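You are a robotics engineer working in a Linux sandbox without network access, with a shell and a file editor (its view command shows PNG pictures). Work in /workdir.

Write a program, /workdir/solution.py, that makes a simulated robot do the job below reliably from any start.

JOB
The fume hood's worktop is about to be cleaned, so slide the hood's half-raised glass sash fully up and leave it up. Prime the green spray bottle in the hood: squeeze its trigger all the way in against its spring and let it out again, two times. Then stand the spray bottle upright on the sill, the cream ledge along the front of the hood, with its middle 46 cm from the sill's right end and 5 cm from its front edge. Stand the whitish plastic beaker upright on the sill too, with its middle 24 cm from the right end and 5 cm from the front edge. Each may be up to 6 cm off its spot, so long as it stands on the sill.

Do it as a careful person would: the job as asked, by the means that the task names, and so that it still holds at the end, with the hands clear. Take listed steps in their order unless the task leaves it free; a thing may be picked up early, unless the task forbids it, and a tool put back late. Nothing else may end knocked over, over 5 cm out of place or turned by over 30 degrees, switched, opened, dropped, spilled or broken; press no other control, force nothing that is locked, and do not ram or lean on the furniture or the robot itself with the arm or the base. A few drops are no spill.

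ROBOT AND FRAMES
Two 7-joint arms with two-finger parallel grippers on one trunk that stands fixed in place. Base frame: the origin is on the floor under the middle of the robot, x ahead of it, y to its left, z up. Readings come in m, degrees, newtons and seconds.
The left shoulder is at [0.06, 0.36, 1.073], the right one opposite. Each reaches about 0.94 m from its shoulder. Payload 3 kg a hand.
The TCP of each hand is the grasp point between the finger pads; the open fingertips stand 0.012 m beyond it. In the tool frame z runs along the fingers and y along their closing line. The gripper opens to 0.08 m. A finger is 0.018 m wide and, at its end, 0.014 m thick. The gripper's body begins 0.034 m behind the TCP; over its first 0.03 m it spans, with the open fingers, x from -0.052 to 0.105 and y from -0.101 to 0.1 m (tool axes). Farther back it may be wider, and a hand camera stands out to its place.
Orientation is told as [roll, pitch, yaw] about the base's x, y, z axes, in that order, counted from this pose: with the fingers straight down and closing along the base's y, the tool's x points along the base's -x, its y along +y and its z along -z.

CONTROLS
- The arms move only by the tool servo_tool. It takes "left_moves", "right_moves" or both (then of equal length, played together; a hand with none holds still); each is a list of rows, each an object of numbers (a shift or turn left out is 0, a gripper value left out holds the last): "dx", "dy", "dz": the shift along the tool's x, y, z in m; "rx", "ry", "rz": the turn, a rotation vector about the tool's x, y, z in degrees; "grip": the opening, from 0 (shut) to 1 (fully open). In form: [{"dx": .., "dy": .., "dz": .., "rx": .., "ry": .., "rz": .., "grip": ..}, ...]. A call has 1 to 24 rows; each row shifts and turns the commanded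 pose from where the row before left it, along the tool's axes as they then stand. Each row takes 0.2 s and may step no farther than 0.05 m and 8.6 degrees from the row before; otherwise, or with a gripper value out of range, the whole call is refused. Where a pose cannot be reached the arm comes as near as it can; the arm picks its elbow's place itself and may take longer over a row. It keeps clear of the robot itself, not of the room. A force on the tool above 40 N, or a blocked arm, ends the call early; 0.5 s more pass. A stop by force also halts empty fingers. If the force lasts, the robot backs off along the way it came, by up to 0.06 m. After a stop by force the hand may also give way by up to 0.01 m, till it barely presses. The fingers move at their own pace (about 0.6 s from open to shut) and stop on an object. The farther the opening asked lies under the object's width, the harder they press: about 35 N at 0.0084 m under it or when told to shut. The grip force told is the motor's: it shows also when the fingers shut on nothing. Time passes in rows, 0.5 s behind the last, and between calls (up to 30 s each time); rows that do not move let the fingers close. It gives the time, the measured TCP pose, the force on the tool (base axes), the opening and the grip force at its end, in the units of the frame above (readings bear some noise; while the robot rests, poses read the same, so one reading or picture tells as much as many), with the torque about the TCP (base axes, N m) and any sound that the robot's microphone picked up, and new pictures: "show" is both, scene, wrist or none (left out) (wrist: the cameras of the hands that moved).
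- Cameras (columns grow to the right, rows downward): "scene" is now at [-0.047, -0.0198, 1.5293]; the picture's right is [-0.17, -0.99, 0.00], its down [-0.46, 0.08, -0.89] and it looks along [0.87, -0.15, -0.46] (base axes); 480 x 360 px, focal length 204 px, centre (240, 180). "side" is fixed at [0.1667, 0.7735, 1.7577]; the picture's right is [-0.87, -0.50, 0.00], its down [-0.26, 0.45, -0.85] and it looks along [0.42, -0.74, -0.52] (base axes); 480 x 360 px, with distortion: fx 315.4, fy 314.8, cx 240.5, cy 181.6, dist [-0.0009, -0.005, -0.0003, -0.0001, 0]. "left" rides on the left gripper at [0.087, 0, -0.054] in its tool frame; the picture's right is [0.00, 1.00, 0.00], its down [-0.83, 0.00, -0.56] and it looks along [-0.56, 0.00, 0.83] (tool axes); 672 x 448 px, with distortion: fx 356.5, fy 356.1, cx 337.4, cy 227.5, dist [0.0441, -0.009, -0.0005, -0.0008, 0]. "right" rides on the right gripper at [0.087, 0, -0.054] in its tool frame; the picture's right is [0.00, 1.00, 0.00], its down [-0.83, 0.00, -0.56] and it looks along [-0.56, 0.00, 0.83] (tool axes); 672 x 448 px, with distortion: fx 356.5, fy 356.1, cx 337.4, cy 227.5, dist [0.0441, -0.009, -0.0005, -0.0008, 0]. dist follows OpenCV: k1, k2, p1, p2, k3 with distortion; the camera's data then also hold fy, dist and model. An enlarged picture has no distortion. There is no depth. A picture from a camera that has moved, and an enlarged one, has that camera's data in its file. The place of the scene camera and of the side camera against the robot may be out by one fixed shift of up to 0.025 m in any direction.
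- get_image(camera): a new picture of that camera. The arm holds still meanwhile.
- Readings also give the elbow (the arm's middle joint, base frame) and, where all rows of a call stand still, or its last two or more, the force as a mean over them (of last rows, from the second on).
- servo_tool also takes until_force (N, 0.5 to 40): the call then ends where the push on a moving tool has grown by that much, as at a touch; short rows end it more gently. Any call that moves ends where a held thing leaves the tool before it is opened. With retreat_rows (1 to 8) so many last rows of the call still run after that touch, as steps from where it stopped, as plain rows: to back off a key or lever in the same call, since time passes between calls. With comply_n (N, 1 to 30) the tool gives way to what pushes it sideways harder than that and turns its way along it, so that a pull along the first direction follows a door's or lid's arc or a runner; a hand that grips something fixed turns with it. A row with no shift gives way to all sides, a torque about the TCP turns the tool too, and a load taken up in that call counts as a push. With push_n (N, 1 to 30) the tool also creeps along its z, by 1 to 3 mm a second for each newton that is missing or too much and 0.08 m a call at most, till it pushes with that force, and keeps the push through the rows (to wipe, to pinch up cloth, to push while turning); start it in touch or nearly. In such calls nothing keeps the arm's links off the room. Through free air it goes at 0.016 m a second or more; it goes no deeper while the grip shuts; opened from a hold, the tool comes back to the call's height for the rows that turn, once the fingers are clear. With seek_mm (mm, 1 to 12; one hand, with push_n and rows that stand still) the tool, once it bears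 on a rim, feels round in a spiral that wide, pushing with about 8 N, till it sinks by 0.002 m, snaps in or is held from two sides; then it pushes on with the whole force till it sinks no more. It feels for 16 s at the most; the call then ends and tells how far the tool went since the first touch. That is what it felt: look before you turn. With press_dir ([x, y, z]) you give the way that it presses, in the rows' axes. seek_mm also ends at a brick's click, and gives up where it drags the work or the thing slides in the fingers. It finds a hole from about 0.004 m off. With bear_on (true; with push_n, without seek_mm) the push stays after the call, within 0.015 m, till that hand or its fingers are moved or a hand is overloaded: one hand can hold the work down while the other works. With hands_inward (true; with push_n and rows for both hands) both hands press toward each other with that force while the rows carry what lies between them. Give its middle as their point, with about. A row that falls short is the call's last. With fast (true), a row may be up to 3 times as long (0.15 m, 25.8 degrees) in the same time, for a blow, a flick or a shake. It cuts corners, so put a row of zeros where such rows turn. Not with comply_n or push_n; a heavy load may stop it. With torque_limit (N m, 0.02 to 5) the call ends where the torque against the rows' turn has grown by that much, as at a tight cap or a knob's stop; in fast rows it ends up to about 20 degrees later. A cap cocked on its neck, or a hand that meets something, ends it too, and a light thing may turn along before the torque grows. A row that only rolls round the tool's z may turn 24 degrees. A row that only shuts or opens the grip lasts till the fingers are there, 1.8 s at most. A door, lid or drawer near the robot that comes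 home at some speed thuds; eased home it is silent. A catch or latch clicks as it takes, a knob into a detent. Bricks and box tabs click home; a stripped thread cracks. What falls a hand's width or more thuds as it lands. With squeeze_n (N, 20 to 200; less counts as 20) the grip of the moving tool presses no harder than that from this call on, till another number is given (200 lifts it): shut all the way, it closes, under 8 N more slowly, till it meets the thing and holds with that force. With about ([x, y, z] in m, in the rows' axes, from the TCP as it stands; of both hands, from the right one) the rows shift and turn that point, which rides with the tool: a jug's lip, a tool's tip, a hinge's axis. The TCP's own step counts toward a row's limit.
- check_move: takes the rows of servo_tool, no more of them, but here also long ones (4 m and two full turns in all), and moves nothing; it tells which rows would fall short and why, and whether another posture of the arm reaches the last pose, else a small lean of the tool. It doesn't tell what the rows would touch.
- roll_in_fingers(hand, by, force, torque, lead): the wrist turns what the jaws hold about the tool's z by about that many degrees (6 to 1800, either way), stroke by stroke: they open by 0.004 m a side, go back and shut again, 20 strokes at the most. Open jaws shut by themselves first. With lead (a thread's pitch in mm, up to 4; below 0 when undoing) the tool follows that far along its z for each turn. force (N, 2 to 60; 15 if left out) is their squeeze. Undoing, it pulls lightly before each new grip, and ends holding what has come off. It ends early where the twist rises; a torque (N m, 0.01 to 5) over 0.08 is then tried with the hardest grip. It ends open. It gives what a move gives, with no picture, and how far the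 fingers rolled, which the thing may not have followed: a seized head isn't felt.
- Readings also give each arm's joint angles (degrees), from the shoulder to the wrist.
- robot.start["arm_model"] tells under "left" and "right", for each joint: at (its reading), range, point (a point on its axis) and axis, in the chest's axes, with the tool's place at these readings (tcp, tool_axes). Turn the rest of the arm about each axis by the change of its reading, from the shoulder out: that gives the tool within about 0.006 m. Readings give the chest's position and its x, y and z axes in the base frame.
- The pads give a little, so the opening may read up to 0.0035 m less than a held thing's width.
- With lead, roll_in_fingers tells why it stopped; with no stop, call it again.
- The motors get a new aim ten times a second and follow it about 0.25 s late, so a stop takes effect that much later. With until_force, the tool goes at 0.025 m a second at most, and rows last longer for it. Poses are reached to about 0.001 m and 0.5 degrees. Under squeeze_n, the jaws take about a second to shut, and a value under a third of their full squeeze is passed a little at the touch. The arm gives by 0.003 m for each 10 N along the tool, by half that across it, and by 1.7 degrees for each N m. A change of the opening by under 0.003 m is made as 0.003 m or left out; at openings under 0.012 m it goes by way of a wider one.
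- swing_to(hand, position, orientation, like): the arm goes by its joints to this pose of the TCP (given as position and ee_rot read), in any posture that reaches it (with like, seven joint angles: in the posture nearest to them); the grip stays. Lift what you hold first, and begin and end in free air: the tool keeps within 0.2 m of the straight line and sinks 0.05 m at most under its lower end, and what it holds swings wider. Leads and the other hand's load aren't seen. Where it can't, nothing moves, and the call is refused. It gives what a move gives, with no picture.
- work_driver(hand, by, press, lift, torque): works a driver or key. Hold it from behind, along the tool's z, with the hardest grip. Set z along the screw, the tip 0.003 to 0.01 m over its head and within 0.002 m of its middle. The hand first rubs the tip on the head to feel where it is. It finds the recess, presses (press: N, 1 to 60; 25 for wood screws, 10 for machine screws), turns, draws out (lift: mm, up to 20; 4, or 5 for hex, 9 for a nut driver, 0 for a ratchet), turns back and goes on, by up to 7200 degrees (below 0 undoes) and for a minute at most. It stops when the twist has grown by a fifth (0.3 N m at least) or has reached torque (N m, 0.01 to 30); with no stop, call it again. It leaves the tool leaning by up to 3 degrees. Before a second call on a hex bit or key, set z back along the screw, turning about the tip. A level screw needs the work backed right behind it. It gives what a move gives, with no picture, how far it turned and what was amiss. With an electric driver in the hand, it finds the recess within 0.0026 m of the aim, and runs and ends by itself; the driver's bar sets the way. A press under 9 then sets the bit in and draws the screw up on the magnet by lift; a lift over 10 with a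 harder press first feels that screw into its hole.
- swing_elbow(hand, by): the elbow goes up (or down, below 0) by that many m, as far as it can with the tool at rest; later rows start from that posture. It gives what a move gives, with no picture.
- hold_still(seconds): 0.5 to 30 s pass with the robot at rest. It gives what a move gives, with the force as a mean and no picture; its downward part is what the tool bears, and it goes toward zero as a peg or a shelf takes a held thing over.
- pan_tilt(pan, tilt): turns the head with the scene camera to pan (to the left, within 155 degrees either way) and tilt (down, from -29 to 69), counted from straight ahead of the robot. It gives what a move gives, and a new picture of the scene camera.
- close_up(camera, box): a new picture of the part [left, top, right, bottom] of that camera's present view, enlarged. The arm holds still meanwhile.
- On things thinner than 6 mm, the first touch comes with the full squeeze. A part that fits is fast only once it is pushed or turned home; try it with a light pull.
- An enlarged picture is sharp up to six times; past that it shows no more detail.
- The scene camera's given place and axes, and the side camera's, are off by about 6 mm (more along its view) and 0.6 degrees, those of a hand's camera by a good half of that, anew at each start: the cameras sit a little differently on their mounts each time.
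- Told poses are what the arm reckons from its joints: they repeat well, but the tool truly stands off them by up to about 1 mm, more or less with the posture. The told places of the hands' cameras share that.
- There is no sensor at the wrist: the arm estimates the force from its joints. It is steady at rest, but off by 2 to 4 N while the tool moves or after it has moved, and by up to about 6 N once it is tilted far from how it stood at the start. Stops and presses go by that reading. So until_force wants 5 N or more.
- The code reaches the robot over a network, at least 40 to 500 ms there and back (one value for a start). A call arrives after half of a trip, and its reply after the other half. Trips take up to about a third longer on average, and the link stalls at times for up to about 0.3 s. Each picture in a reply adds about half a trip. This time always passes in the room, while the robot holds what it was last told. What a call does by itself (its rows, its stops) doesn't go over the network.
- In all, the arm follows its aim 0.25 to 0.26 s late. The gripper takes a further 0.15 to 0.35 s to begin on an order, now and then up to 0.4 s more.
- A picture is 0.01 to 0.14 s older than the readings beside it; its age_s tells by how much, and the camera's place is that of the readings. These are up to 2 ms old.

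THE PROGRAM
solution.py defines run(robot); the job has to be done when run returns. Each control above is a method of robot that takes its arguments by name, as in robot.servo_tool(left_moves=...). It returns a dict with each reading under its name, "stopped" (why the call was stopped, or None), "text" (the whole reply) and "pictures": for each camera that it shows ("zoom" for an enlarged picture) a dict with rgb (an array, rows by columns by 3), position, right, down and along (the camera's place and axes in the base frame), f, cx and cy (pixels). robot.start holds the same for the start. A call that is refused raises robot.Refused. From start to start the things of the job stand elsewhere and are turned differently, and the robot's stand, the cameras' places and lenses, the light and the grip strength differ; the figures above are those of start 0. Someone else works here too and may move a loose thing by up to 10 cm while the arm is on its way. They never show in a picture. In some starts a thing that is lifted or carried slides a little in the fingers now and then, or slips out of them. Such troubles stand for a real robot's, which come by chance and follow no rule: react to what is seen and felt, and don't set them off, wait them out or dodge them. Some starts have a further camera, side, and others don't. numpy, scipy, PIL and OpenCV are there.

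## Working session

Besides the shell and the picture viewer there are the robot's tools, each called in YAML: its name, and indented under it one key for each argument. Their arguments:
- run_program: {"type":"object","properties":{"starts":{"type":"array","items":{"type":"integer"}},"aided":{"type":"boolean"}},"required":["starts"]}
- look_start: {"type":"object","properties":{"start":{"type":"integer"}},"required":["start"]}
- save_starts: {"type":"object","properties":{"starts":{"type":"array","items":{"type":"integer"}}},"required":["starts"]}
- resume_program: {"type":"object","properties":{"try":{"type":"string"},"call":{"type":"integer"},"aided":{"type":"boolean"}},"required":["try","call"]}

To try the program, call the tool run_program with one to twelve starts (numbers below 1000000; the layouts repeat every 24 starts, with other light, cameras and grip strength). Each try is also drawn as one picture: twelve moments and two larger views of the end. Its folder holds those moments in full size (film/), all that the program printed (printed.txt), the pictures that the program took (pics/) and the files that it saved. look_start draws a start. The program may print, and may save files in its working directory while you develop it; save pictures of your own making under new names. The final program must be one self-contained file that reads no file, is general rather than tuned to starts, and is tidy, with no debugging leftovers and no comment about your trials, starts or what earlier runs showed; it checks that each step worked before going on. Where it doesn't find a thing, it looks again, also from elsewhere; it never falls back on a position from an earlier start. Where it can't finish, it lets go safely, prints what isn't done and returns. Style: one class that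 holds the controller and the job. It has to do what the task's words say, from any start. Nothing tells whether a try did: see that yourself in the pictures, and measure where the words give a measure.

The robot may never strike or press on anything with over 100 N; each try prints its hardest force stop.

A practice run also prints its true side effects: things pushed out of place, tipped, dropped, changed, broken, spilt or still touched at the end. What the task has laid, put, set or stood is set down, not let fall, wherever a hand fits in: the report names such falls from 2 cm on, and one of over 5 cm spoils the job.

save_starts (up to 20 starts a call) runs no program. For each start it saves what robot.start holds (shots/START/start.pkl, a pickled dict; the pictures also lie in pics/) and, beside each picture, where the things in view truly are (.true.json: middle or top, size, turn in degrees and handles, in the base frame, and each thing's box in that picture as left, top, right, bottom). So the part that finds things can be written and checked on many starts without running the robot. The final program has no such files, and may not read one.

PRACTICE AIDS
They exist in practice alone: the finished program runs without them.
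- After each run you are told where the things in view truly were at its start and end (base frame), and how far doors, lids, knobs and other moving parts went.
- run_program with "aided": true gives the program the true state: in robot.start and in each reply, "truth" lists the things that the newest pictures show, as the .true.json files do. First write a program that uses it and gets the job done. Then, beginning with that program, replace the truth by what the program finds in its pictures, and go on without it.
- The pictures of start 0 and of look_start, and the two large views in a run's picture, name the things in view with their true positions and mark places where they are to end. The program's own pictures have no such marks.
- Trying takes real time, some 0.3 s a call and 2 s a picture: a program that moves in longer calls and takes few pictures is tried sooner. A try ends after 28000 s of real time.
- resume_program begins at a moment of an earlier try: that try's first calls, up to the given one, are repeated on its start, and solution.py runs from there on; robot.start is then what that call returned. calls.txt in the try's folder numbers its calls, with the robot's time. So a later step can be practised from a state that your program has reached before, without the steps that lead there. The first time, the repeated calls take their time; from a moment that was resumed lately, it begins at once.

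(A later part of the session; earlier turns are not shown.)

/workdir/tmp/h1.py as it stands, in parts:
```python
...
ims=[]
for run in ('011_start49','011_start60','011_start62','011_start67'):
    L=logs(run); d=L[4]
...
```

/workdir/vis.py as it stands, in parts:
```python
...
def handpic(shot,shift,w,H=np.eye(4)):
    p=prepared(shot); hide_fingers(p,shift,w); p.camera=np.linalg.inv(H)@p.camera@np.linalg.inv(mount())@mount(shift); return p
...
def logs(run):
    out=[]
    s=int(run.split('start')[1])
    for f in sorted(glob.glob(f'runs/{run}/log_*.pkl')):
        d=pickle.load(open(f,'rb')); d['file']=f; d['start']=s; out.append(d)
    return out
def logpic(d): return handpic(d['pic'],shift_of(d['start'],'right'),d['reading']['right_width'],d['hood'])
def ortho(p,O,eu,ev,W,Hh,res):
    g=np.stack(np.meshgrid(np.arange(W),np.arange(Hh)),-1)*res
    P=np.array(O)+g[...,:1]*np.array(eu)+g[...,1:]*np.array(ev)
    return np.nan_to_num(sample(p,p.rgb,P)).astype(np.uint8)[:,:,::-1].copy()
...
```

run_program:
  starts: [73,74,75,77,78,80,82,83,84,85,88,94]
  aided: true

```text
start 73: the program ran to its end; ended at 298 s after 154 calls; force stops 0; side effects: none; picture: runs/013_start73/film.png
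truly, at the start (base frame, m): hood sash middle [0.759, 0.15, 1.601], slid to 0.24 (shut 0.0, open 0.4); bench cleaner bottle middle [0.87, -0.23, 1.009], turned -26.0 degrees; bench cleaner bottle trigger middle [0.843, -0.217, 1.077], turned to -0.0 degrees (shut 0.0, open 20.0); hood sill top [0.764, 0.05, 0.918], turned -90.0 degrees; plastic beaker middle [0.834, -0.042, 0.945], turned -90.0 degrees
truly, at the end (base frame, m): hood sash middle [0.759, 0.15, 1.801], slid to 0.44 (shut 0.0, open 0.4); bench cleaner bottle middle [0.869, -0.209, 1.01], turned -102.0 degrees; bench cleaner bottle trigger middle [0.88, -0.18, 1.078], turned to -0.0 degrees (shut 0.0, open 20.0); hood sill top [0.764, 0.05, 0.918], turned -90.0 degrees; plastic beaker middle [0.834, -0.042, 0.945], turned -90.0 degrees; mantle cord middle [0.767, -0.118, 0.85]; red marker middle [0.897, -0.145, 0.903], turned -92.0 degrees; mantle socket switch middle [0.691, -0.41, 0.959], turned to -1.5 degrees (shut -8.0, open 8.0); desiccator tube middle [0.802, -0.313, 0.848]; white stirring rod middle [0.947, -0.163, 0.9], turned -93.0 degrees; mantle plug middle [0.689, -0.443, 0.944], turned -90.0 degrees; nitrogen knob middle [0.665, -0.428, 1.177], turned to 0.0 degrees (shut 0.0, open 180.0); red cooling bath middle [0.962, -0.057, 0.947], turned -90.0 degrees; water pump middle [0.957, -0.039, 0.946], turned -90.0 degrees; water feed hose middle [0.885, 0.086, 0.997]; side clamp screw middle [0.98, 0.059, 1.072], turned to 0.0 degrees (shut 0.0, open 180.0)
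truly, parts that move: hood sash slides from 0 (shut) to 400 (open) mm: 240 at the start, 240 to 440 on the way, 440 at the end; bench cleaner bottle trigger turns from 0 (shut) to 20 (open) degrees: -0 at the start, -0 to 20 on the way, -0 at the end; nitrogen knob turns from 0 (shut) to 180 (open) degrees: 0 at the start, 0 to 0 on the way, 0 at the end; hood light switch turns from -8 (shut) to 8 (open) degrees: 8 at the start, 8 to 8 on the way, 8 at the end; hood fan switch turns from -8 (shut) to 8 (open) degrees: 8 at the start, 8 to 8 on the way, 8 at the end; mantle socket switch turns from -8 (shut) to 8 (open) degrees: 0.9 at the start, -9.9 to 14 on the way, -1.5 at the end; side clamp screw turns from 0 (shut) to 180 (open) degrees: 0 at the start, 0 to 0 on the way, 0 at the end; desiccator stopcock turns from 0 (shut) to 90 (open) degrees: 0 at the start, 0 to 0 on the way, 0 at the end
While standing the spray bottle on the sill: the bottle does not stand on its spot.
While standing the spray bottle on the sill: the bottle does not stand on its spot.
While standing the spray bottle on the sill: the bottle does not stand on its spot.
Not done: standing the spray bottle on the sill, standing the beaker on the sill, checking the spray bottle's place.
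cpu 104 calls 154 t 298.1

start 74: the program ran to its end; ended at 176 s after 87 calls; force stops 0; side effects: none; picture: runs/013_start74/film.png
truly, at the start (base frame, m): hood sash middle [0.76, 0.15, 1.601], slid to 0.24 (shut 0.0, open 0.4); bench cleaner bottle middle [0.872, -0.235, 1.009], turned 163.0 degrees; bench cleaner bottle trigger middle [0.901, -0.243, 1.077], turned to -0.0 degrees (shut 0.0, open 20.0); hood sill top [0.764, 0.05, 0.918], turned -90.0 degrees; plastic beaker middle [0.834, -0.042, 0.945], turned -90.0 degrees
truly, at the end (base frame, m): hood sash middle [0.76, 0.15, 1.801], slid to 0.44 (shut 0.0, open 0.4); bench cleaner bottle middle [0.754, 0.113, 1.03], turned -87.0 degrees; bench cleaner bottle trigger middle [0.752, 0.144, 1.098], turned to -0.0 degrees (shut 0.0, open 20.0); hood sill top [0.764, 0.05, 0.918], turned -90.0 degrees; plastic beaker middle [0.753, -0.118, 0.965], turned -99.0 degrees; water feed hose middle [0.885, 0.086, 0.997]; pink sill note middle [0.748, 0.271, 0.917], turned -90.0 degrees; mantle cord middle [0.767, -0.118, 0.85]; steel cannula middle [0.756, 0.325, 0.923], turned -84.0 degrees
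truly, parts that move: hood sash slides from 0 (shut) to 400 (open) mm: 240 at the start, 240 to 440 on the way, 440 at the end; bench cleaner bottle trigger turns from 0 (shut) to 20 (open) degrees: -0 at the start, -0 to 20 on the way, -0 at the end; nitrogen knob turns from 0 (shut) to 180 (open) degrees: 0 at the start, 0 to 0 on the way, 0 at the end; hood light switch turns from -8 (shut) to 8 (open) degrees: 8 at the start, 8 to 8 on the way, 8 at the end; hood fan switch turns from -8 (shut) to 8 (open) degrees: 8 at the start, 8 to 8 on the way, 8 at the end; mantle socket switch turns from -8 (shut) to 8 (open) degrees: 0.6 at the start, -9.7 to 8.4 on the way, 7.1 at the end; side clamp screw turns from 0 (shut) to 180 (open) degrees: 0 at the start, 0 to 0 on the way, 0 at the end; desiccator stopcock turns from 0 (shut) to 90 (open) degrees: 0 at the start, 0 to 0 on the way, 0 at the end
The job is done.
cpu 28 calls 87 t 175.4

start 75: the program ran to its end; ended at 177 s after 98 calls; force stops 0; side effects: none; picture: runs/013_start75/film.png
truly, at the start (base frame, m): hood sash middle [0.71, 0.25, 1.601], slid to 0.24 (shut 0.0, open 0.4); bench cleaner bottle middle [0.792, -0.132, 1.009], turned -18.0 degrees; bench cleaner bottle trigger middle [0.763, -0.123, 1.077], turned to -0.0 degrees (shut 0.0, open 20.0); hood sill top [0.714, 0.15, 0.918], turned -90.0 degrees; plastic beaker middle [0.784, 0.058, 0.945], turned -90.0 degrees; hood light switch middle [0.641, -0.323, 1.403], turned to 8.0 degrees (shut -8.0, open 8.0); hood fan switch middle [0.641, -0.347, 1.403], turned to 8.0 degrees (shut -8.0, open 8.0); pink sash note middle [0.705, 0.277, 1.364], turned -90.0 degrees
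truly, at the end (base frame, m): hood sash middle [0.71, 0.25, 1.801], slid to 0.44 (shut 0.0, open 0.4); bench cleaner bottle middle [0.705, 0.209, 1.03], turned -87.0 degrees; bench cleaner bottle trigger middle [0.703, 0.239, 1.098], turned to -0.0 degrees (shut 0.0, open 20.0); hood sill top [0.714, 0.15, 0.918], turned -90.0 degrees; plastic beaker middle [0.703, -0.02, 0.965], turned -89.0 degrees; water feed hose middle [0.835, 0.186, 0.997]; mantle cord middle [0.717, -0.018, 0.85]; pink sill note middle [0.698, 0.371, 0.917], turned -90.0 degrees; steel cannula middle [0.706, 0.425, 0.923], turned -84.0 degrees
truly, parts that move: hood sash slides from 0 (shut) to 400 (open) mm: 240 at the start, 240 to 440 on the way, 440 at the end; bench cleaner bottle trigger turns from 0 (shut) to 20 (open) degrees: -0 at the start, -0 to 20 on the way, -0 at the end; hood light switch turns from -8 (shut) to 8 (open) degrees: 8 at the start, 8 to 8 on the way, 8 at the end; hood fan switch turns from -8 (shut) to 8 (open) degrees: 8 at the start, 8 to 8 on the way, 8 at the end; nitrogen knob turns from 0 (shut) to 180 (open) degrees: 0 at the start, 0 to 0 on the way, 0 at the end; mantle socket switch turns from -8 (shut) to 8 (open) degrees: 1 at the start, -9.2 to 12.7 on the way, 2.9 at the end; side clamp screw turns from 0 (shut) to 180 (open) degrees: 0 at the start, 0 to 0 on the way, 0 at the end; desiccator stopcock turns from 0 (shut) to 90 (open) degrees: 0 at the start, 0 to 0 on the way, 0 at the end
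The job is done.
cpu 32 calls 98 t 176.8

start 77: the program ran to its end; ended at 165 s after 88 calls; force stops 0; side effects: none; picture: runs/013_start77/film.png
truly, at the start (base frame, m): hood sash middle [0.609, 0.35, 1.601], slid to 0.24 (shut 0.0, open 0.4); bench cleaner bottle middle [0.713, -0.075, 1.008], turned 176.0 degrees; bench cleaner bottle trigger middle [0.744, -0.082, 1.076], turned to -0.0 degrees (shut 0.0, open 20.0); hood sill top [0.614, 0.25, 0.918], turned -90.0 degrees; plastic beaker middle [0.684, 0.158, 0.945], turned -90.0 degrees; hood light switch middle [0.541, -0.223, 1.403], turned to 8.0 degrees (shut -8.0, open 8.0); hood fan switch middle [0.541, -0.247, 1.403], turned to 8.0 degrees (shut -8.0, open 8.0); pink sash note middle [0.605, 0.378, 1.364], turned -90.0 degrees; nitrogen knob middle [0.515, -0.228, 1.177], turned to 0.0 degrees (shut 0.0, open 180.0)
truly, at the end (base frame, m): hood sash middle [0.609, 0.35, 1.801], slid to 0.44 (shut 0.0, open 0.4); bench cleaner bottle middle [0.606, 0.307, 1.03], turned -90.0 degrees; bench cleaner bottle trigger middle [0.606, 0.338, 1.098], turned to -0.0 degrees (shut 0.0, open 20.0); hood sill top [0.614, 0.25, 0.918], turned -90.0 degrees; plastic beaker middle [0.609, 0.074, 0.965], turned -90.0 degrees; pink sash note middle [0.605, 0.378, 1.564], turned -90.0 degrees; water feed hose middle [0.735, 0.286, 0.997]; mantle cord middle [0.617, 0.082, 0.85]; pink sill note middle [0.598, 0.471, 0.917], turned -90.0 degrees; steel cannula middle [0.606, 0.525, 0.923], turned -83.0 degrees
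truly, parts that move: hood sash slides from 0 (shut) to 400 (open) mm: 240 at the start, 240 to 440 on the way, 440 at the end; bench cleaner bottle trigger turns from 0 (shut) to 20 (open) degrees: -0 at the start, -0 to 20 on the way, -0 at the end; hood light switch turns from -8 (shut) to 8 (open) degrees: 8 at the start, 8 to 8 on the way, 8 at the end; hood fan switch turns from -8 (shut) to 8 (open) degrees: 8 at the start, 8 to 8 on the way, 8 at the end; nitrogen knob turns from 0 (shut) to 180 (open) degrees: 0 at the start, 0 to 0 on the way, 0 at the end; mantle socket switch turns from -8 (shut) to 8 (open) degrees: -1 at the start, -8.4 to 7.7 on the way, -0.9 at the end; side clamp screw turns from 0 (shut) to 180 (open) degrees: 0 at the start, 0 to 0 on the way, 0 at the end; desiccator stopcock turns from 0 (shut) to 90 (open) degrees: 0 at the start, 0 to 0 on the way, 0 at the end
The job is done.
cpu 31 calls 88 t 164.8

start 78: the program ran to its end; ended at 160 s after 87 calls; force stops 0; side effects: none; picture: runs/013_start78/film.png
truly, at the start (base frame, m): hood sash middle [0.76, 0.25, 1.601], slid to 0.24 (shut 0.0, open 0.4); bench cleaner bottle middle [0.86, -0.137, 1.009], turned 162.0 degrees; bench cleaner bottle trigger middle [0.889, -0.146, 1.077], turned to -0.0 degrees (shut 0.0, open 20.0); hood sill top [0.764, 0.15, 0.918], turned -90.0 degrees; plastic beaker middle [0.834, 0.058, 0.945], turned -90.0 degrees; hood light switch middle [0.691, -0.323, 1.403], turned to 8.0 degrees (shut -8.0, open 8.0); hood fan switch middle [0.691, -0.347, 1.403], turned to 8.0 degrees (shut -8.0, open 8.0)
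truly, at the end (base frame, m): hood sash middle [0.76, 0.25, 1.801], slid to 0.44 (shut 0.0, open 0.4); bench cleaner bottle middle [0.751, 0.213, 1.03], turned -85.0 degrees; bench cleaner bottle trigger middle [0.748, 0.243, 1.098], turned to -0.0 degrees (shut 0.0, open 20.0); hood sill top [0.764, 0.15, 0.918], turned -90.0 degrees; plastic beaker middle [0.752, -0.019, 0.965], turned -90.0 degrees; water feed hose middle [0.885, 0.186, 0.997]; pink sill note middle [0.748, 0.371, 0.917], turned -90.0 degrees; mantle cord middle [0.767, -0.018, 0.85]; steel cannula middle [0.756, 0.425, 0.923], turned -84.0 degrees
truly, parts that move: hood sash slides from 0 (shut) to 400 (open) mm: 240 at the start, 240 to 440 on the way, 440 at the end; bench cleaner bottle trigger turns from 0 (shut) to 20 (open) degrees: -0 at the start, -0 to 20 on the way, -0 at the end; hood light switch turns from -8 (shut) to 8 (open) degrees: 8 at the start, 8 to 8 on the way, 8 at the end; hood fan switch turns from -8 (shut) to 8 (open) degrees: 8 at the start, 8 to 8 on the way, 8 at the end; nitrogen knob turns from 0 (shut) to 180 (open) degrees: 0 at the start, 0 to 0 on the way, 0 at the end; mantle socket switch turns from -8 (shut) to 8 (open) degrees: 10.4 at the start, -12.4 to 10.4 on the way, -10.3 at the end; side clamp screw turns from 0 (shut) to 180 (open) degrees: 0 at the start, 0 to 0 on the way, 0 at the end; side clamp slides from -143 (shut) to 352 (open) mm: -0 at the start, -0 to -0 on the way, -0 at the end
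The job is done.
cpu 29 calls 87 t 159.7

start 80: the program ran to its end; ended at 192 s after 99 calls; force stops 0; side effects: none; picture: runs/013_start80/film.png
truly, at the start (base frame, m): hood sash middle [0.759, 0.2, 1.601], slid to 0.24 (shut 0.0, open 0.4); bench cleaner bottle middle [0.838, -0.188, 1.009], turned -18.0 degrees; bench cleaner bottle trigger middle [0.809, -0.179, 1.077], turned to -0.0 degrees (shut 0.0, open 20.0); hood sill top [0.764, 0.1, 0.918], turned -90.0 degrees; plastic beaker middle [0.834, 0.008, 0.945], turned -90.0 degrees
truly, at the end (base frame, m): hood sash middle [0.759, 0.2, 1.801], slid to 0.44 (shut 0.0, open 0.4); bench cleaner bottle middle [0.756, 0.163, 1.03], turned -96.0 degrees; bench cleaner bottle trigger middle [0.76, 0.193, 1.098], turned to -0.0 degrees (shut 0.0, open 20.0); hood sill top [0.764, 0.1, 0.918], turned -90.0 degrees; plastic beaker middle [0.756, -0.069, 0.965], turned -91.0 degrees; water feed hose middle [0.885, 0.136, 0.997]; pink sill note middle [0.748, 0.321, 0.917], turned -90.0 degrees; mantle cord middle [0.767, -0.068, 0.85]; steel cannula middle [0.756, 0.375, 0.923], turned -83.0 degrees
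truly, parts that move: hood sash slides from 0 (shut) to 400 (open) mm: 240 at the start, 240 to 440 on the way, 440 at the end; bench cleaner bottle trigger turns from 0 (shut) to 20 (open) degrees: -0 at the start, -0 to 20 on the way, -0 at the end; nitrogen knob turns from 0 (shut) to 180 (open) degrees: 0 at the start, 0 to 0 on the way, 0 at the end; hood light switch turns from -8 (shut) to 8 (open) degrees: 8 at the start, 8 to 8 on the way, 8 at the end; hood fan switch turns from -8 (shut) to 8 (open) degrees: 8 at the start, 8 to 8 on the way, 8 at the end; mantle socket switch turns from -8 (shut) to 8 (open) degrees: 4.7 at the start, -8.8 to 9.9 on the way, 0.2 at the end; side clamp screw turns from 0 (shut) to 180 (open) degrees: 0 at the start, 0 to 0 on the way, 0 at the end; desiccator stopcock turns from 0 (shut) to 90 (open) degrees: 0 at the start, 0 to 0 on the way, 0 at the end
The job is done.
cpu 34 calls 99 t 191.1

start 82: the program ran to its end; ended at 127 s after 72 calls; force stops 0; side effects: none; picture: runs/013_start82/film.png
truly, at the start (base frame, m): hood sash middle [0.71, 0.2, 1.601], slid to 0.24 (shut 0.0, open 0.4); bench cleaner bottle middle [0.832, -0.19, 1.009], turned -92.0 degrees; bench cleaner bottle trigger middle [0.834, -0.159, 1.077], turned to -0.0 degrees (shut 0.0, open 20.0); hood sill top [0.714, 0.1, 0.918], turned -90.0 degrees; plastic beaker middle [0.784, 0.008, 0.945], turned -90.0 degrees; hood light switch middle [0.641, -0.373, 1.403], turned to 8.0 degrees (shut -8.0, open 8.0); pink sash note middle [0.705, 0.227, 1.364], turned -90.0 degrees; hood fan switch middle [0.641, -0.397, 1.403], turned to 8.0 degrees (shut -8.0, open 8.0)
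truly, at the end (base frame, m): hood sash middle [0.71, 0.2, 1.801], slid to 0.44 (shut 0.0, open 0.4); bench cleaner bottle middle [0.708, 0.161, 1.03], turned -91.0 degrees; bench cleaner bottle trigger middle [0.709, 0.191, 1.098], turned to -0.0 degrees (shut 0.0, open 20.0); hood sill top [0.714, 0.1, 0.918], turned -90.0 degrees; plastic beaker middle [0.704, -0.07, 0.965], turned -87.0 degrees; water feed hose middle [0.835, 0.136, 0.997]; mantle cord middle [0.717, -0.068, 0.85]; pink sill note middle [0.698, 0.321, 0.917], turned -90.0 degrees; steel cannula middle [0.706, 0.375, 0.923], turned -84.0 degrees
truly, parts that move: hood sash slides from 0 (shut) to 400 (open) mm: 240 at the start, 240 to 440 on the way, 440 at the end; bench cleaner bottle trigger turns from 0 (shut) to 20 (open) degrees: -0 at the start, -0 to 20 on the way, -0 at the end; hood light switch turns from -8 (shut) to 8 (open) degrees: 8 at the start, 8 to 8 on the way, 8 at the end; hood fan switch turns from -8 (shut) to 8 (open) degrees: 8 at the start, 8 to 8 on the way, 8 at the end; nitrogen knob turns from 0 (shut) to 180 (open) degrees: 0 at the start, 0 to 0 on the way, 0 at the end; mantle socket switch turns from -8 (shut) to 8 (open) degrees: 3.2 at the start, -9.7 to 9.1 on the way, 0.2 at the end; side clamp screw turns from 0 (shut) to 180 (open) degrees: 0 at the start, 0 to 0 on the way, 0 at the end; desiccator stopcock turns from 0 (shut) to 90 (open) degrees: 0 at the start, 0 to 0 on the way, 0 at the end
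The job is done.
cpu 22 calls 72 t 127.0

start 83: the program ran to its end; ended at 132 s after 74 calls; force stops 0; side effects: none; picture: runs/013_start83/film.png
truly, at the start (base frame, m): hood sash middle [0.709, 0.25, 1.601], slid to 0.24 (shut 0.0, open 0.4); bench cleaner bottle middle [0.799, -0.141, 1.009], turned -83.0 degrees; bench cleaner bottle trigger middle [0.795, -0.11, 1.077], turned to -0.0 degrees (shut 0.0, open 20.0); hood sill top [0.714, 0.15, 0.918], turned -90.0 degrees; plastic beaker middle [0.784, 0.058, 0.945], turned -90.0 degrees; hood light switch middle [0.641, -0.323, 1.403], turned to 8.0 degrees (shut -8.0, open 8.0); hood fan switch middle [0.641, -0.347, 1.403], turned to 8.0 degrees (shut -8.0, open 8.0); pink sash note middle [0.705, 0.278, 1.364], turned -90.0 degrees
truly, at the end (base frame, m): hood sash middle [0.709, 0.25, 1.801], slid to 0.44 (shut 0.0, open 0.4); bench cleaner bottle middle [0.707, 0.211, 1.03], turned -90.0 degrees; bench cleaner bottle trigger middle [0.707, 0.242, 1.098], turned to -0.0 degrees (shut 0.0, open 20.0); hood sill top [0.714, 0.15, 0.918], turned -90.0 degrees; plastic beaker middle [0.702, -0.014, 0.965], turned -88.0 degrees; water feed hose middle [0.835, 0.186, 0.997]; pink sill note middle [0.698, 0.371, 0.917], turned -90.0 degrees; mantle cord middle [0.717, -0.018, 0.85]; steel cannula middle [0.706, 0.425, 0.923], turned -83.0 degrees
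truly, parts that move: hood sash slides from 0 (shut) to 400 (open) mm: 240 at the start, 240 to 440 on the way, 440 at the end; bench cleaner bottle trigger turns from 0 (shut) to 20 (open) degrees: -0 at the start, -0 to 20 on the way, -0 at the end; hood light switch turns from -8 (shut) to 8 (open) degrees: 8 at the start, 8 to 8 on the way, 8 at the end; hood fan switch turns from -8 (shut) to 8 (open) degrees: 8 at the start, 8 to 8 on the way, 8 at the end; nitrogen knob turns from 0 (shut) to 180 (open) degrees: 0 at the start, 0 to 0 on the way, 0 at the end; mantle socket switch turns from -8 (shut) to 8 (open) degrees: -1 at the start, -9.7 to 13.4 on the way, -0.8 at the end; side clamp screw turns from 0 (shut) to 180 (open) degrees: 0 at the start, 0 to 0 on the way, 0 at the end; desiccator stopcock turns from 0 (shut) to 90 (open) degrees: 0 at the start, 0 to 0 on the way, 0 at the end
The job is done.
cpu 24 calls 74 t 132.2

start 84: the program ran to its end; ended at 294 s after 154 calls; force stops 0; side effects: none; picture: runs/013_start84/film.png
truly, at the start (base frame, m): hood sash middle [0.71, 0.2, 1.601], slid to 0.24 (shut 0.0, open 0.4); bench cleaner bottle middle [0.806, -0.188, 1.009], turned -37.0 degrees; bench cleaner bottle trigger middle [0.782, -0.17, 1.077], turned to -0.0 degrees (shut 0.0, open 20.0); hood sill top [0.714, 0.1, 0.918], turned -90.0 degrees; plastic beaker middle [0.784, 0.008, 0.945], turned -90.0 degrees; hood light switch middle [0.641, -0.373, 1.403], turned to 8.0 degrees (shut -8.0, open 8.0); hood fan switch middle [0.641, -0.397, 1.403], turned to 8.0 degrees (shut -8.0, open 8.0); pink sash note middle [0.705, 0.227, 1.364], turned -90.0 degrees
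truly, at the end (base frame, m): hood sash middle [0.71, 0.2, 1.801], slid to 0.44 (shut 0.0, open 0.4); bench cleaner bottle middle [0.819, -0.159, 1.01], turned -110.0 degrees; bench cleaner bottle trigger middle [0.834, -0.132, 1.078], turned to -0.0 degrees (shut 0.0, open 20.0); hood sill top [0.714, 0.1, 0.918], turned -90.0 degrees; plastic beaker middle [0.784, 0.008, 0.945], turned -90.0 degrees; mantle cord middle [0.717, -0.068, 0.85]; mantle socket switch middle [0.641, -0.36, 0.959], turned to 3.3 degrees (shut -8.0, open 8.0); desiccator tube middle [0.752, -0.263, 0.848]; red marker middle [0.847, -0.095, 0.903], turned -92.0 degrees; mantle plug middle [0.639, -0.393, 0.944], turned -90.0 degrees; white stirring rod middle [0.897, -0.113, 0.9], turned -93.0 degrees; nitrogen knob middle [0.615, -0.378, 1.177], turned to 0.0 degrees (shut 0.0, open 180.0); red cooling bath middle [0.912, -0.007, 0.947], turned -90.0 degrees; water pump middle [0.907, 0.011, 0.946], turned -90.0 degrees; water feed hose middle [0.835, 0.136, 0.997]; side clamp screw middle [0.93, 0.108, 1.072], turned to 0.0 degrees (shut 0.0, open 180.0)
truly, parts that move: hood sash slides from 0 (shut) to 400 (open) mm: 240 at the start, 240 to 440 on the way, 440 at the end; bench cleaner bottle trigger turns from 0 (shut) to 20 (open) degrees: -0 at the start, -0 to 20 on the way, -0 at the end; hood light switch turns from -8 (shut) to 8 (open) degrees: 8 at the start, 8 to 8 on the way, 8 at the end; hood fan switch turns from -8 (shut) to 8 (open) degrees: 8 at the start, 8 to 8 on the way, 8 at the end; nitrogen knob turns from 0 (shut) to 180 (open) degrees: 0 at the start, 0 to 0 on the way, 0 at the end; mantle socket switch turns from -8 (shut) to 8 (open) degrees: 11.4 at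 the start, -11.4 to 12.9 on the way, 3.3 at the end; side clamp screw turns from 0 (shut) to 180 (open) degrees: 0 at the start, 0 to 0 on the way, 0 at the end; desiccator stopcock turns from 0 (shut) to 90 (open) degrees: 0 at the start, 0 to 0 on the way, 0 at the end
While standing the spray bottle on the sill: the bottle does not stand on its spot.
While standing the spray bottle on the sill: the bottle does not stand on its spot.
While standing the spray bottle on the sill: the bottle does not stand on its spot.
Not done: standing the spray bottle on the sill, standing the beaker on the sill, checking the spray bottle's place.
cpu 112 calls 154 t 293.9

start 85: the program ran to its end; ended at 128 s after 73 calls; force stops 0; side effects: none; picture: runs/013_start85/film.png
truly, at the start (base frame, m): hood sash middle [0.81, 0.2, 1.601], slid to 0.24 (shut 0.0, open 0.4); bench cleaner bottle middle [0.9, -0.199, 1.009], turned -156.0 degrees; bench cleaner bottle trigger middle [0.928, -0.186, 1.077], turned to -0.0 degrees (shut 0.0, open 20.0); hood sill top [0.814, 0.1, 0.918], turned -90.0 degrees; plastic beaker middle [0.884, 0.008, 0.945], turned -90.0 degrees
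truly, at the end (base frame, m): hood sash middle [0.81, 0.2, 1.801], slid to 0.44 (shut 0.0, open 0.4); bench cleaner bottle middle [0.799, 0.154, 1.03], turned -90.0 degrees; bench cleaner bottle trigger middle [0.799, 0.184, 1.098], turned to -0.0 degrees (shut 0.0, open 20.0); hood sill top [0.814, 0.1, 0.918], turned -90.0 degrees; plastic beaker middle [0.804, -0.075, 0.965], turned -88.0 degrees; water feed hose middle [0.935, 0.136, 0.997]; mantle cord middle [0.817, -0.068, 0.85]; pink sill note middle [0.798, 0.321, 0.917], turned -90.0 degrees; steel cannula middle [0.806, 0.375, 0.923], turned -84.0 degrees
truly, parts that move: hood sash slides from 0 (shut) to 400 (open) mm: 240 at the start, 240 to 440 on the way, 440 at the end; bench cleaner bottle trigger turns from 0 (shut) to 20 (open) degrees: -0 at the start, -0 to 20 on the way, -0 at the end; nitrogen knob turns from 0 (shut) to 180 (open) degrees: 0 at the start, 0 to 0 on the way, 0 at the end; hood light switch turns from -8 (shut) to 8 (open) degrees: 8 at the start, 8 to 8 on the way, 8 at the end; hood fan switch turns from -8 (shut) to 8 (open) degrees: 8 at the start, 8 to 8 on the way, 8 at the end; mantle socket switch turns from -8 (shut) to 8 (open) degrees: -2.1 at the start, -8.9 to 13.3 on the way, 0.8 at the end; side clamp screw turns from 0 (shut) to 180 (open) degrees: 0 at the start, 0 to 0 on the way, 0 at the end; desiccator stopcock turns from 0 (shut) to 90 (open) degrees: 0 at the start, 0 to 0 on the way, 0 at the end
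The job is done.
cpu 23 calls 73 t 127.4

start 88: the program ran to its end; ended at 135 s after 73 calls; force stops 0; side effects: none; picture: runs/013_start88/film.png
truly, at the start (base frame, m): hood sash middle [0.759, 0.2, 1.601], slid to 0.24 (shut 0.0, open 0.4); bench cleaner bottle middle [0.879, -0.194, 1.009], turned -89.0 degrees; bench cleaner bottle trigger middle [0.879, -0.163, 1.077], turned to -0.0 degrees (shut 0.0, open 20.0); hood sill top [0.764, 0.1, 0.918], turned -90.0 degrees; plastic beaker middle [0.834, 0.008, 0.945], turned -90.0 degrees
truly, at the end (base frame, m): hood sash middle [0.759, 0.2, 1.801], slid to 0.44 (shut 0.0, open 0.4); bench cleaner bottle middle [0.754, 0.163, 1.03], turned -93.0 degrees; bench cleaner bottle trigger middle [0.756, 0.193, 1.098], turned to -0.0 degrees (shut 0.0, open 20.0); hood sill top [0.764, 0.1, 0.918], turned -90.0 degrees; plastic beaker middle [0.758, -0.069, 0.965], turned -90.0 degrees; water feed hose middle [0.885, 0.136, 0.997]; mantle cord middle [0.767, -0.068, 0.85]; pink sill note middle [0.748, 0.321, 0.917], turned -90.0 degrees; steel cannula middle [0.756, 0.375, 0.923], turned -83.0 degrees
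truly, parts that move: hood sash slides from 0 (shut) to 400 (open) mm: 240 at the start, 240 to 440 on the way, 440 at the end; bench cleaner bottle trigger turns from 0 (shut) to 20 (open) degrees: -0 at the start, -0 to 20 on the way, -0 at the end; nitrogen knob turns from 0 (shut) to 180 (open) degrees: 0 at the start, 0 to 0 on the way, 0 at the end; hood light switch turns from -8 (shut) to 8 (open) degrees: 8 at the start, 8 to 8 on the way, 8 at the end; hood fan switch turns from -8 (shut) to 8 (open) degrees: 8 at the start, 8 to 8 on the way, 8 at the end; mantle socket switch turns from -8 (shut) to 8 (open) degrees: 1 at the start, -8.6 to 8.2 on the way, 1.6 at the end; side clamp screw turns from 0 (shut) to 180 (open) degrees: 0 at the start, 0 to 0 on the way, 0 at the end; desiccator stopcock turns from 0 (shut) to 90 (open) degrees: 0 at the start, 0 to 0 on the way, 0 at the end
The job is done.
cpu 24 calls 73 t 134.7

start 94: the program ran to its end; ended at 149 s after 88 calls; force stops 0; side effects: none; picture: runs/013_start94/film.png
truly, at the start (base frame, m): hood sash middle [0.679, -0.395, 1.601], slid to 0.24 (shut 0.0, open 0.4); bench cleaner bottle middle [0.479, -0.772, 1.009], turned 128.0 degrees; hood sill top [0.611, -0.469, 0.918], turned -135.0 degrees; plastic beaker middle [0.596, -0.584, 0.945], turned -135.0 degrees; pink sash note middle [0.695, -0.373, 1.364], turned -135.0 degrees
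truly, at the end (base frame, m): hood sash middle [0.679, -0.395, 1.801], slid to 0.44 (shut 0.0, open 0.4); bench cleaner bottle middle [0.648, -0.42, 1.03], turned -133.0 degrees; bench cleaner bottle trigger middle [0.669, -0.398, 1.098], turned to -0.0 degrees (shut 0.0, open 20.0); hood sill top [0.611, -0.469, 0.918], turned -135.0 degrees; plastic beaker middle [0.484, -0.582, 0.965], turned -134.0 degrees; water feed hose middle [0.722, -0.529, 0.997]; mantle cord middle [0.494, -0.59, 0.85]; pink sill note middle [0.756, -0.302, 0.917], turned -135.0 degrees; steel cannula middle [0.8, -0.269, 0.923], turned -128.0 degrees
truly, parts that move: hood sash slides from 0 (shut) to 400 (open) mm: 240 at the start, 240 to 440 on the way, 440 at the end; nitrogen knob turns from 0 (shut) to 180 (open) degrees: 0 at the start, 0 to 0 on the way, 0 at the end; hood light switch turns from -8 (shut) to 8 (open) degrees: 8 at the start, 8 to 8 on the way, 8 at the end; hood fan switch turns from -8 (shut) to 8 (open) degrees: 8 at the start, 8 to 8 on the way, 8 at the end; mantle socket switch turns from -8 (shut) to 8 (open) degrees: -1.1 at the start, -8.5 to 10.7 on the way, -1.7 at the end; side clamp screw turns from 0 (shut) to 180 (open) degrees: 0 at the start, 0 to 0 on the way, 0 at the end; bench cleaner bottle trigger turns from 0 (shut) to 20 (open) degrees: -0 at the start, -0 to 20 on the way, -0 at the end; desiccator stopcock turns from 0 (shut) to 90 (open) degrees: 0 at the start, 0 to 0 on the way, 0 at the end
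The job is done.
cpu 29 calls 88 t 148.7
```

```bash
cd /workdir; sed -n '24,150p' runs/013_start73/dev.txt | grep -v " PIC" | cut -c1-135
```

```text
       hood True [-0.  1.] -0.1
       bottle q0.83
       bottle: [0.169 0.126 0.896] n=155 lean=1.1 | true [0.173 0.125 0.896] n=154 tilt=0 err=[-1.  1. -0.] trig=-0.0
       beaker q0.71
       beaker: [0.126 0.321 0.896] n=0 lean=0.0 | true [0.129 0.317 0.896] n=-0 tilt=3 err=[-2.  3.  0.]
       plan bottle None
       plan bottle head
 18 t= 40.0 servo  5r [0.055 0.182 1.095] h-25 p15 F=[0 3 0] w=0.06 g=0.1   
       bottle q0.82
       bottle: [0.171 0.126 0.896] n=155 lean=0.6 | true [0.173 0.125 0.896] n=154 tilt=0 err=[-0.  1. -0.] trig=-0.0
 20 t= 43.4 servo 10r [0.152 0.136 1.121] h-25 p60 F=[1 1 0] w=0.06 g=0.1   
 21 t= 44.8 servo  4r [0.168 0.129 1.111] h-25 p60 F=[0 1 0] w=0.06 g=0.0 [8]  
 22 t= 46.0 servo  1r [0.168 0.129 1.112] h-25 p60 F=[-1  0  2] w=0.0239 g=43.9 [200]  
          ~ bottle [0.174 0.125 0.896] n=154 tilt=0 below=0.216 trig=-0.0
 23 t= 47.3 servo  3r [0.168 0.129 1.127] h-25 p60 F=[ 0  0 -6] w=0.0239 g=43.6   
          ~ bottle [0.174 0.126 0.911] n=154 tilt=0 below=0.216 trig=-0.0
 24 t= 49.9 servo  9r [0.147 0.129 1.127] h-60 p60 F=[ 0  1 -7] w=0.0239 g=43.7   
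          ~ bottle [0.15  0.123 0.911] n=120 tilt=0 below=0.216 trig=-0.0
 25 t= 52.8 servo 11r [0.146 0.129 1.112] h-60 p60 F=[-1  1 -4] w=0.0239 g=44.1 [6] stopped in row 11 (right hand): the force on the to
          ~ bottle [0.149 0.123 0.896] n=120 tilt=0 below=0.216 trig=-0.0
 26 t= 54.1 servo  1r [0.146 0.129 1.112] h-60 p60 F=[-1  1 -1] w=0.0599 g=0.0   
          ~ bottle [0.149 0.123 0.896] n=120 tilt=0 below=0.216 trig=-0.0
 27 t= 55.8 servo  5r [0.112 0.188 1.152] h-60 p60 F=[-1  1 -2] w=0.0599 g=0.0   
       bottle q0.82
       bottle: [0.15  0.122 0.896] n=120 lean=0.8 | true [0.149 0.123 0.896] n=120 tilt=0 err=[-1.  0. -0.] trig=-0.0
       plan bottle None
       plan bottle neck
 29 t= 61.8 servo 12r [0.045 0.133 1.034] h-5 p-0 F=[0 4 3] w=0.0599 g=0.1   
       bottle q0.85
       bottle: [0.149 0.123 0.896] n=120 lean=0.2 | true [0.149 0.123 0.896] n=120 tilt=0 err=[-0.  1. -0.] trig=-0.0
 31 t= 64.1 servo  4r [0.125 0.125 1.035] h-5 p-0 F=[-1  5  2] w=0.0599 g=0.0   
 32 t= 65.5 servo  4r [0.145 0.124 1.035] h-5 p-0 F=[0 4 2] w=0.0599 g=0.0 [8]  
 33 t= 66.7 servo  1r [0.145 0.124 1.035] h-5 p-0 F=[0 4 2] w=0.0399 g=0.1 [200]  
          ~ bottle [0.149 0.123 0.896] n=120 tilt=0 below=0.139 trig=-0.0
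 34 t= 68.2 servo  3r [0.145 0.124 1.041] h-5 p-0 F=[ 0  5 -1] w=0.0399 g=0.1   
          ~ bottle [0.149 0.123 0.896] n=120 tilt=0 below=0.145 trig=-0.0
 35 t= 69.5 servo  1r [0.146 0.123 1.042] h-5 p-0 F=[0 5 1] w=0.0279 g=43.9 [200]  
          ~ bottle [0.148 0.124 0.896] n=121 tilt=1 below=0.146 trig=-0.0
 36 t= 70.8 servo  3r [0.145 0.124 1.057] h-5 p-0 F=[ 1  3 -4] w=0.0279 g=43.9   
          ~ bottle [0.148 0.124 0.912] n=121 tilt=1 below=0.145 trig=-0.0
 37 t= 73.8 servo 12r [0.142 0.13  1.056] h-50 p-0 F=[-1  4 -6] w=0.0279 g=44.1   
          ~ bottle [0.145 0.128 0.911] n=76 tilt=1 below=0.145 trig=-0.0
 38 t= 76.7 servo 11r [0.143 0.13  1.043] h-50 p-0 F=[ 0  4 -4] w=0.0279 g=44.2 [6] stopped in row 11 (right hand): the force on the to
          ~ bottle [0.145 0.127 0.898] n=76 tilt=1 below=0.145 trig=-0.0
 39 t= 77.8 servo  1r [0.143 0.13  1.044] h-50 p-0 F=[ 0  4 -1] w=0.0399 g=0.0   
          ~ bottle [0.151 0.128 0.895] n=79 tilt=3 below=0.149 trig=-0.0
 40 t= 79.1 servo  3r [0.142 0.131 1.035] h-50 p0 F=[0 5 1] w=0.0401 g=0.6 [8]  
          ~ bottle [0.148 0.128 0.896] n=79 tilt=3 below=0.139 trig=-0.0
 41 t= 80.3 servo  1r [0.142 0.131 1.035] h-50 p-0 F=[0 4 0] w=0.06 g=0.0   
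          ~ bottle [0.156 0.131 0.896] n=79 tilt=5 below=0.139 trig=-0.0
 42 t= 82.0 servo  5r [0.09  0.191 1.035] h-50 p-0 F=[0 5 0] w=0.06 g=0.0   
       bottle q0.88
       bottle: [0.15  0.133 0.896] n=77 lean=4.2 | true [0.155 0.13  0.896] n=79 tilt=4 err=[ 2. -1. -0.] trig=-0.0
       plan bottle trigger
 44 t= 85.1 servo  6r [0.064 0.165 1.069] h-13 p3 F=[1 4 3] w=0.08 g=0.0   
       bottle q0.87
       bottle: [0.149 0.132 0.896] n=75 lean=4.0 | true [0.155 0.13  0.896] n=79 tilt=4 err=[ 1.  0. -0.] trig=-0.0
 46 t= 87.2 servo  4r [0.143 0.149 1.065] h-13 p3 F=[0 4 1] w=0.08 g=0.0   
 47 t= 88.9 servo  5r [0.162 0.145 1.064] h-13 p3 F=[-1  5  2] w=0.08 g=0.1 [8]  
       bottle q0.50
       bottle: [0.161 0.138 0.896] n=80 lean=3.1 | true [0.155 0.13  0.896] n=79 tilt=4 err=[ 6.  3. -0.] trig=-0.0
 49 t= 90.5 servo  1r [0.161 0.145 1.064] h-13 p3 F=[0 5 2] w=0.08 g=0.0   
 50 t= 91.7 servo  1r [0.161 0.145 1.064] h-13 p3 F=[0 5 2] w=0.0699 g=0.0 [200]  
          ~ bottle [0.155 0.13  0.896] n=79 tilt=4 below=0.168 trig=-0.0
 51 t= 93.3 servo  2r [0.16  0.14  1.064] h-13 p3 F=[1 7 2] w=0.0526 g=44.0   
 52 t= 94.2 servo  1r [0.16  0.14  1.064] h-13 p3 F=[1 7 2] w=0.0526 g=43.9   
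          ~ bottle [0.156 0.133 0.895] n=79 tilt=4 below=0.168 trig=20.0
 53 t= 95.7 servo  2r [0.161 0.146 1.064] h-13 p3 F=[0 4 2] w=0.0796 g=0.0   
          ~ bottle [0.156 0.133 0.895] n=78 tilt=3 below=0.169 trig=-0.0
 54 t= 96.6 servo  1r [0.161 0.146 1.064] h-13 p3 F=[0 4 2] w=0.0796 g=0.1   
       bottle q0.53
       bottle: [0.155 0.144 0.896] n=81 lean=4.6 | true [0.158 0.134 0.896] n=78 tilt=4 err=[ 2.  4. -0.] trig=-0.0
 56 t= 98.8 servo  2r [0.163 0.151 1.064] h-13 p3 F=[1 3 2] w=0.0796 g=0.0   
 57 t=100.0 servo  1r [0.162 0.151 1.064] h-13 p3 F=[1 3 2] w=0.0695 g=0.0 [200]  
          ~ bottle [0.158 0.134 0.896] n=78 tilt=4 below=0.168 trig=-0.0
 58 t=101.7 servo  2r [0.161 0.146 1.064] h-13 p3 F=[2 5 3] w=0.0524 g=44.1   
 59 t=102.5 servo  1r [0.161 0.146 1.064] h-13 p3 F=[2 6 2] w=0.0524 g=43.5   
          ~ bottle [0.16  0.138 0.895] n=78 tilt=4 below=0.169 trig=20.0
 60 t=103.5 servo  2r [0.163 0.15  1.065] h-13 p3 F=[1 3 3] w=0.08 g=0.1   
          ~ bottle [0.161 0.142 0.896] n=78 tilt=4 below=0.169 trig=-0.0
 61 t=104.4 servo  1r [0.163 0.15  1.064] h-13 p3 F=[1 3 3] w=0.08 g=0.1   
       bottle q0.50
       bottle: [0.16  0.15  0.896] n=81 lean=3.9 | true [0.162 0.142 0.896] n=78 tilt=4 err=[ 3.  3. -0.] trig=-0.0
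 63 t=107.1 servo  4r [0.168 0.159 1.064] h-13 p3 F=[0 3 3] w=0.08 g=0.1   
 64 t=108.8 servo  5r [0.09  0.177 1.068] h-13 p3 F=[1 4 2] w=0.08 g=0.1   
 65 t=110.7 servo  5r [-0.09   0.257  1.163] h-5 p17 F=[2 2 2] w=0.08 g=0.0   
       bottle q0.81
       bottle: [0.16  0.141 0.896] n=73 lean=2.9 | true [0.162 0.142 0.896] n=78 tilt=4 err=[ 3. -1. -0.] trig=-0.0
       beaker q0.77
       beaker: [0.126 0.32  0.896] n=0 lean=0.0 | true [0.129 0.317 0.896] n=-0 tilt=3 err=[-2.  3.  0.]
       plan bottle neck
 67 t=115.9 servo  7r [0.064 0.149 1.035] h-5 p0 F=[0 3 2] w=0.06 g=0.0   
       bottle q0.87
       bottle: [0.162 0.145 0.896] n=83 lean=3.0 | true [0.162 0.142 0.896] n=78 tilt=4 err=[ 5.  1. -0.] trig=-0.0
 69 t=118.9 servo  6r [-0.09   0.254  1.163] h-5 p17 F=[2 3 2] w=0.08 g=0.0   
       bottle q0.82
       bottle: [0.159 0.142 0.896] n=70 lean=2.6 | true [0.162 0.142 0.896] n=78 tilt=4 err=[ 2. -0. -0.] trig=-0.0
       beaker q0.77
       beaker: [0.126 0.32  0.896] n=0 lean=0.0 | true [0.129 0.317 0.896] n=-0 tilt=3 err=[-3.  3.  0.]
       plan bottle neck
 71 t=124.0 servo  7r [0.063 0.159 1.034] h-10 p0 F=[1 3 3] w=0.06 g=0.0   
       bottle q0.88
       bottle: [0.159 0.144 0.896] n=82 lean=3.9 | true [0.162 0.142 0.896] n=78 tilt=4 err=[ 4.  0. -0.] trig=-0.0
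 73 t=126.8 servo  5r [-0.092  0.253  1.163] h-5 p17 F=[2 3 2] w=0.08 g=0.0   
       bottle q0.82
       bottle: [0.157 0.143 0.896] n=73 lean=3.7 | true [0.162 0.142 0.896] n=78 tilt=4 err=[ 2.  0. -0.] trig=-0.0
       beaker q0.77
       beaker: [0.126 0.321 0.896] n=0 lean=0.0 | true [0.129 0.317 0.896] n=-0 tilt=3 err=[-3.  3.  0.]
       plan bottle neck
 75 t=132.0 servo  7r [0.062 0.151 1.034] h-5 p0 F=[0 4 2] w=0.06 g=0.1   
       bottle q0.88
       bottle: [0.164 0.145 0.896] n=84 lean=2.7 | true [0.162 0.142 0.896] n=78 tilt=4 err=[ 6.  1. -0.] trig=-0.0
```

```bash
cd /workdir && python3 - <<'E'
import glob,re
S=set()
for f in sorted(glob.glob('runs/01[13]_*/dev.txt')):
    last=None
    for l in open(f):
        m=re.search(r'bottle: .*true \[ ?(-?[\d.]+) +(-?[\d.]+) +([\d.]+) *\] n=(-?\d+) tilt=(\d+)',l)
        if m:
            x,y,z,n,t=map(float,m.groups())
            if z<0.91 and (last is None or abs(n-last)>8): S.add((round(y,3),x,int(n)%180,int(t),f[5:16]))
            last=n
for s in sorted(S): print('y%.3f x%.3f n%d tilt%d %s'%s,end='   |   ')
E
cat > tmp/o1.py <<'E'
exec(open('vis.py').read())
d=logs('013_start88')[-1]
p=handpic(d['pic'],d['shift']['right'],d['reading']['right_width'],d['hood'])
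ims=[]
for run,i in (('013_start88',-1),('011_start49',4),('011_start62',4)):
    d=logs(run)[i]; p=handpic(d['pic'],d['shift']['right'],d['reading']['right_width'],d['hood'])
    im=ortho(p,(0.3,0.3,0.896),(0,-1,0),(-1,0,0),600,440,0.0005)
    for k in range(0,31,5):
        cv2.line(im,(k*20,0),(k*20,8),(0,0,255)); cv2.putText(im,'%.2f'%(0.3-k/100),(k*20,20),0,.4,(0,0,255))
        cv2.line(im,(0,k*20),(8,k*20),(0,0,255)); cv2.putText(im,'%.2f'%(0.3-k/100),(10,k*20),0,.4,(0,0,255))
    ims.append(im)
cv2.imwrite('tmp/o1.png',np.hstack(ims))
E
python3 tmp/o1.py
```

```text
y0.083 x0.139 n175 tilt4 011_start69   |   y0.086 x0.148 n176 tilt5 013_start77   |   y0.099 x0.170 n172 tilt0 011_start62   |   y0.100 x0.175 n91 tilt0 013_start88   |   y0.101 x0.172 n173 tilt0 011_start70   |   y0.103 x0.172 n174 tilt0 013_start94   |   y0.108 x0.145 n97 tilt0 013_start83   |   y0.109 x0.179 n15 tilt0 011_start57   |   y0.111 x0.137 n24 tilt0 013_start85   |   y0.112 x0.176 n88 tilt0 013_start82   |   y0.114 x0.151 n63 tilt1 011_start69   |   y0.114 x0.157 n143 tilt0 013_start84   |   y0.115 x0.158 n143 tilt0 011_start60   |   y0.115 x0.175 n146 tilt0 011_start55   |   y0.116 x0.141 n162 tilt0 013_start80   |   y0.116 x0.176 n18 tilt0 011_start65   |   y0.118 x0.151 n51 tilt0 013_start77   |   y0.119 x0.137 n75 tilt1 013_start80   |   y0.120 x0.141 n101 tilt3 011_start55   |   y0.120 x0.142 n47 tilt0 011_start70   |   y0.121 x0.141 n130 tilt4 013_start80   |   y0.121 x0.146 n116 tilt1 013_start84   |   y0.122 x0.146 n162 tilt0 013_start78   |   y0.123 x0.144 n37 tilt0 013_start78   |   y0.123 x0.145 n28 tilt0 013_start74   |   y0.123 x0.146 n71 tilt2 013_start84   |   y0.123 x0.149 n120 tilt0 013_start73   |   y0.124 x0.142 n65 tilt4 011_start55   |   y0.124 x0.148 n44 tilt0 011_start48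   |   y0.124 x0.149 n120 tilt1 013_start75   |   y0.125 x0.142 n34 tilt0 013_start94   |   y0.125 x0.144 n37 tilt0 011_start70   |   y0.125 x0.144 n162 tilt0 013_start75   |   y0.125 x0.145 n18 tilt0 011_start70   |   y0.125 x0.147 n77 tilt2 013_start75   |   y0.125 x0.173 n154 tilt0 013_start73   |   y0.126 x0.146 n53 tilt0 011_start65   |   y0.126 x0.147 n88 tilt2 011_start63   |   y0.126 x0.159 n163 tilt0 013_start74   |   y0.126 x0.163 n138 tilt0 011_start63   |   y0.128 x0.157 n6 tilt0 011_start52   |   y0.128 x0.177 n9 tilt0 011_start48   |   y0.129 x0.153 n168 tilt0 011_start67   |   y0.129 x0.175 n155 tilt0 011_start49   |   y0.130 x0.155 n79 tilt4 013_start73   |   
```

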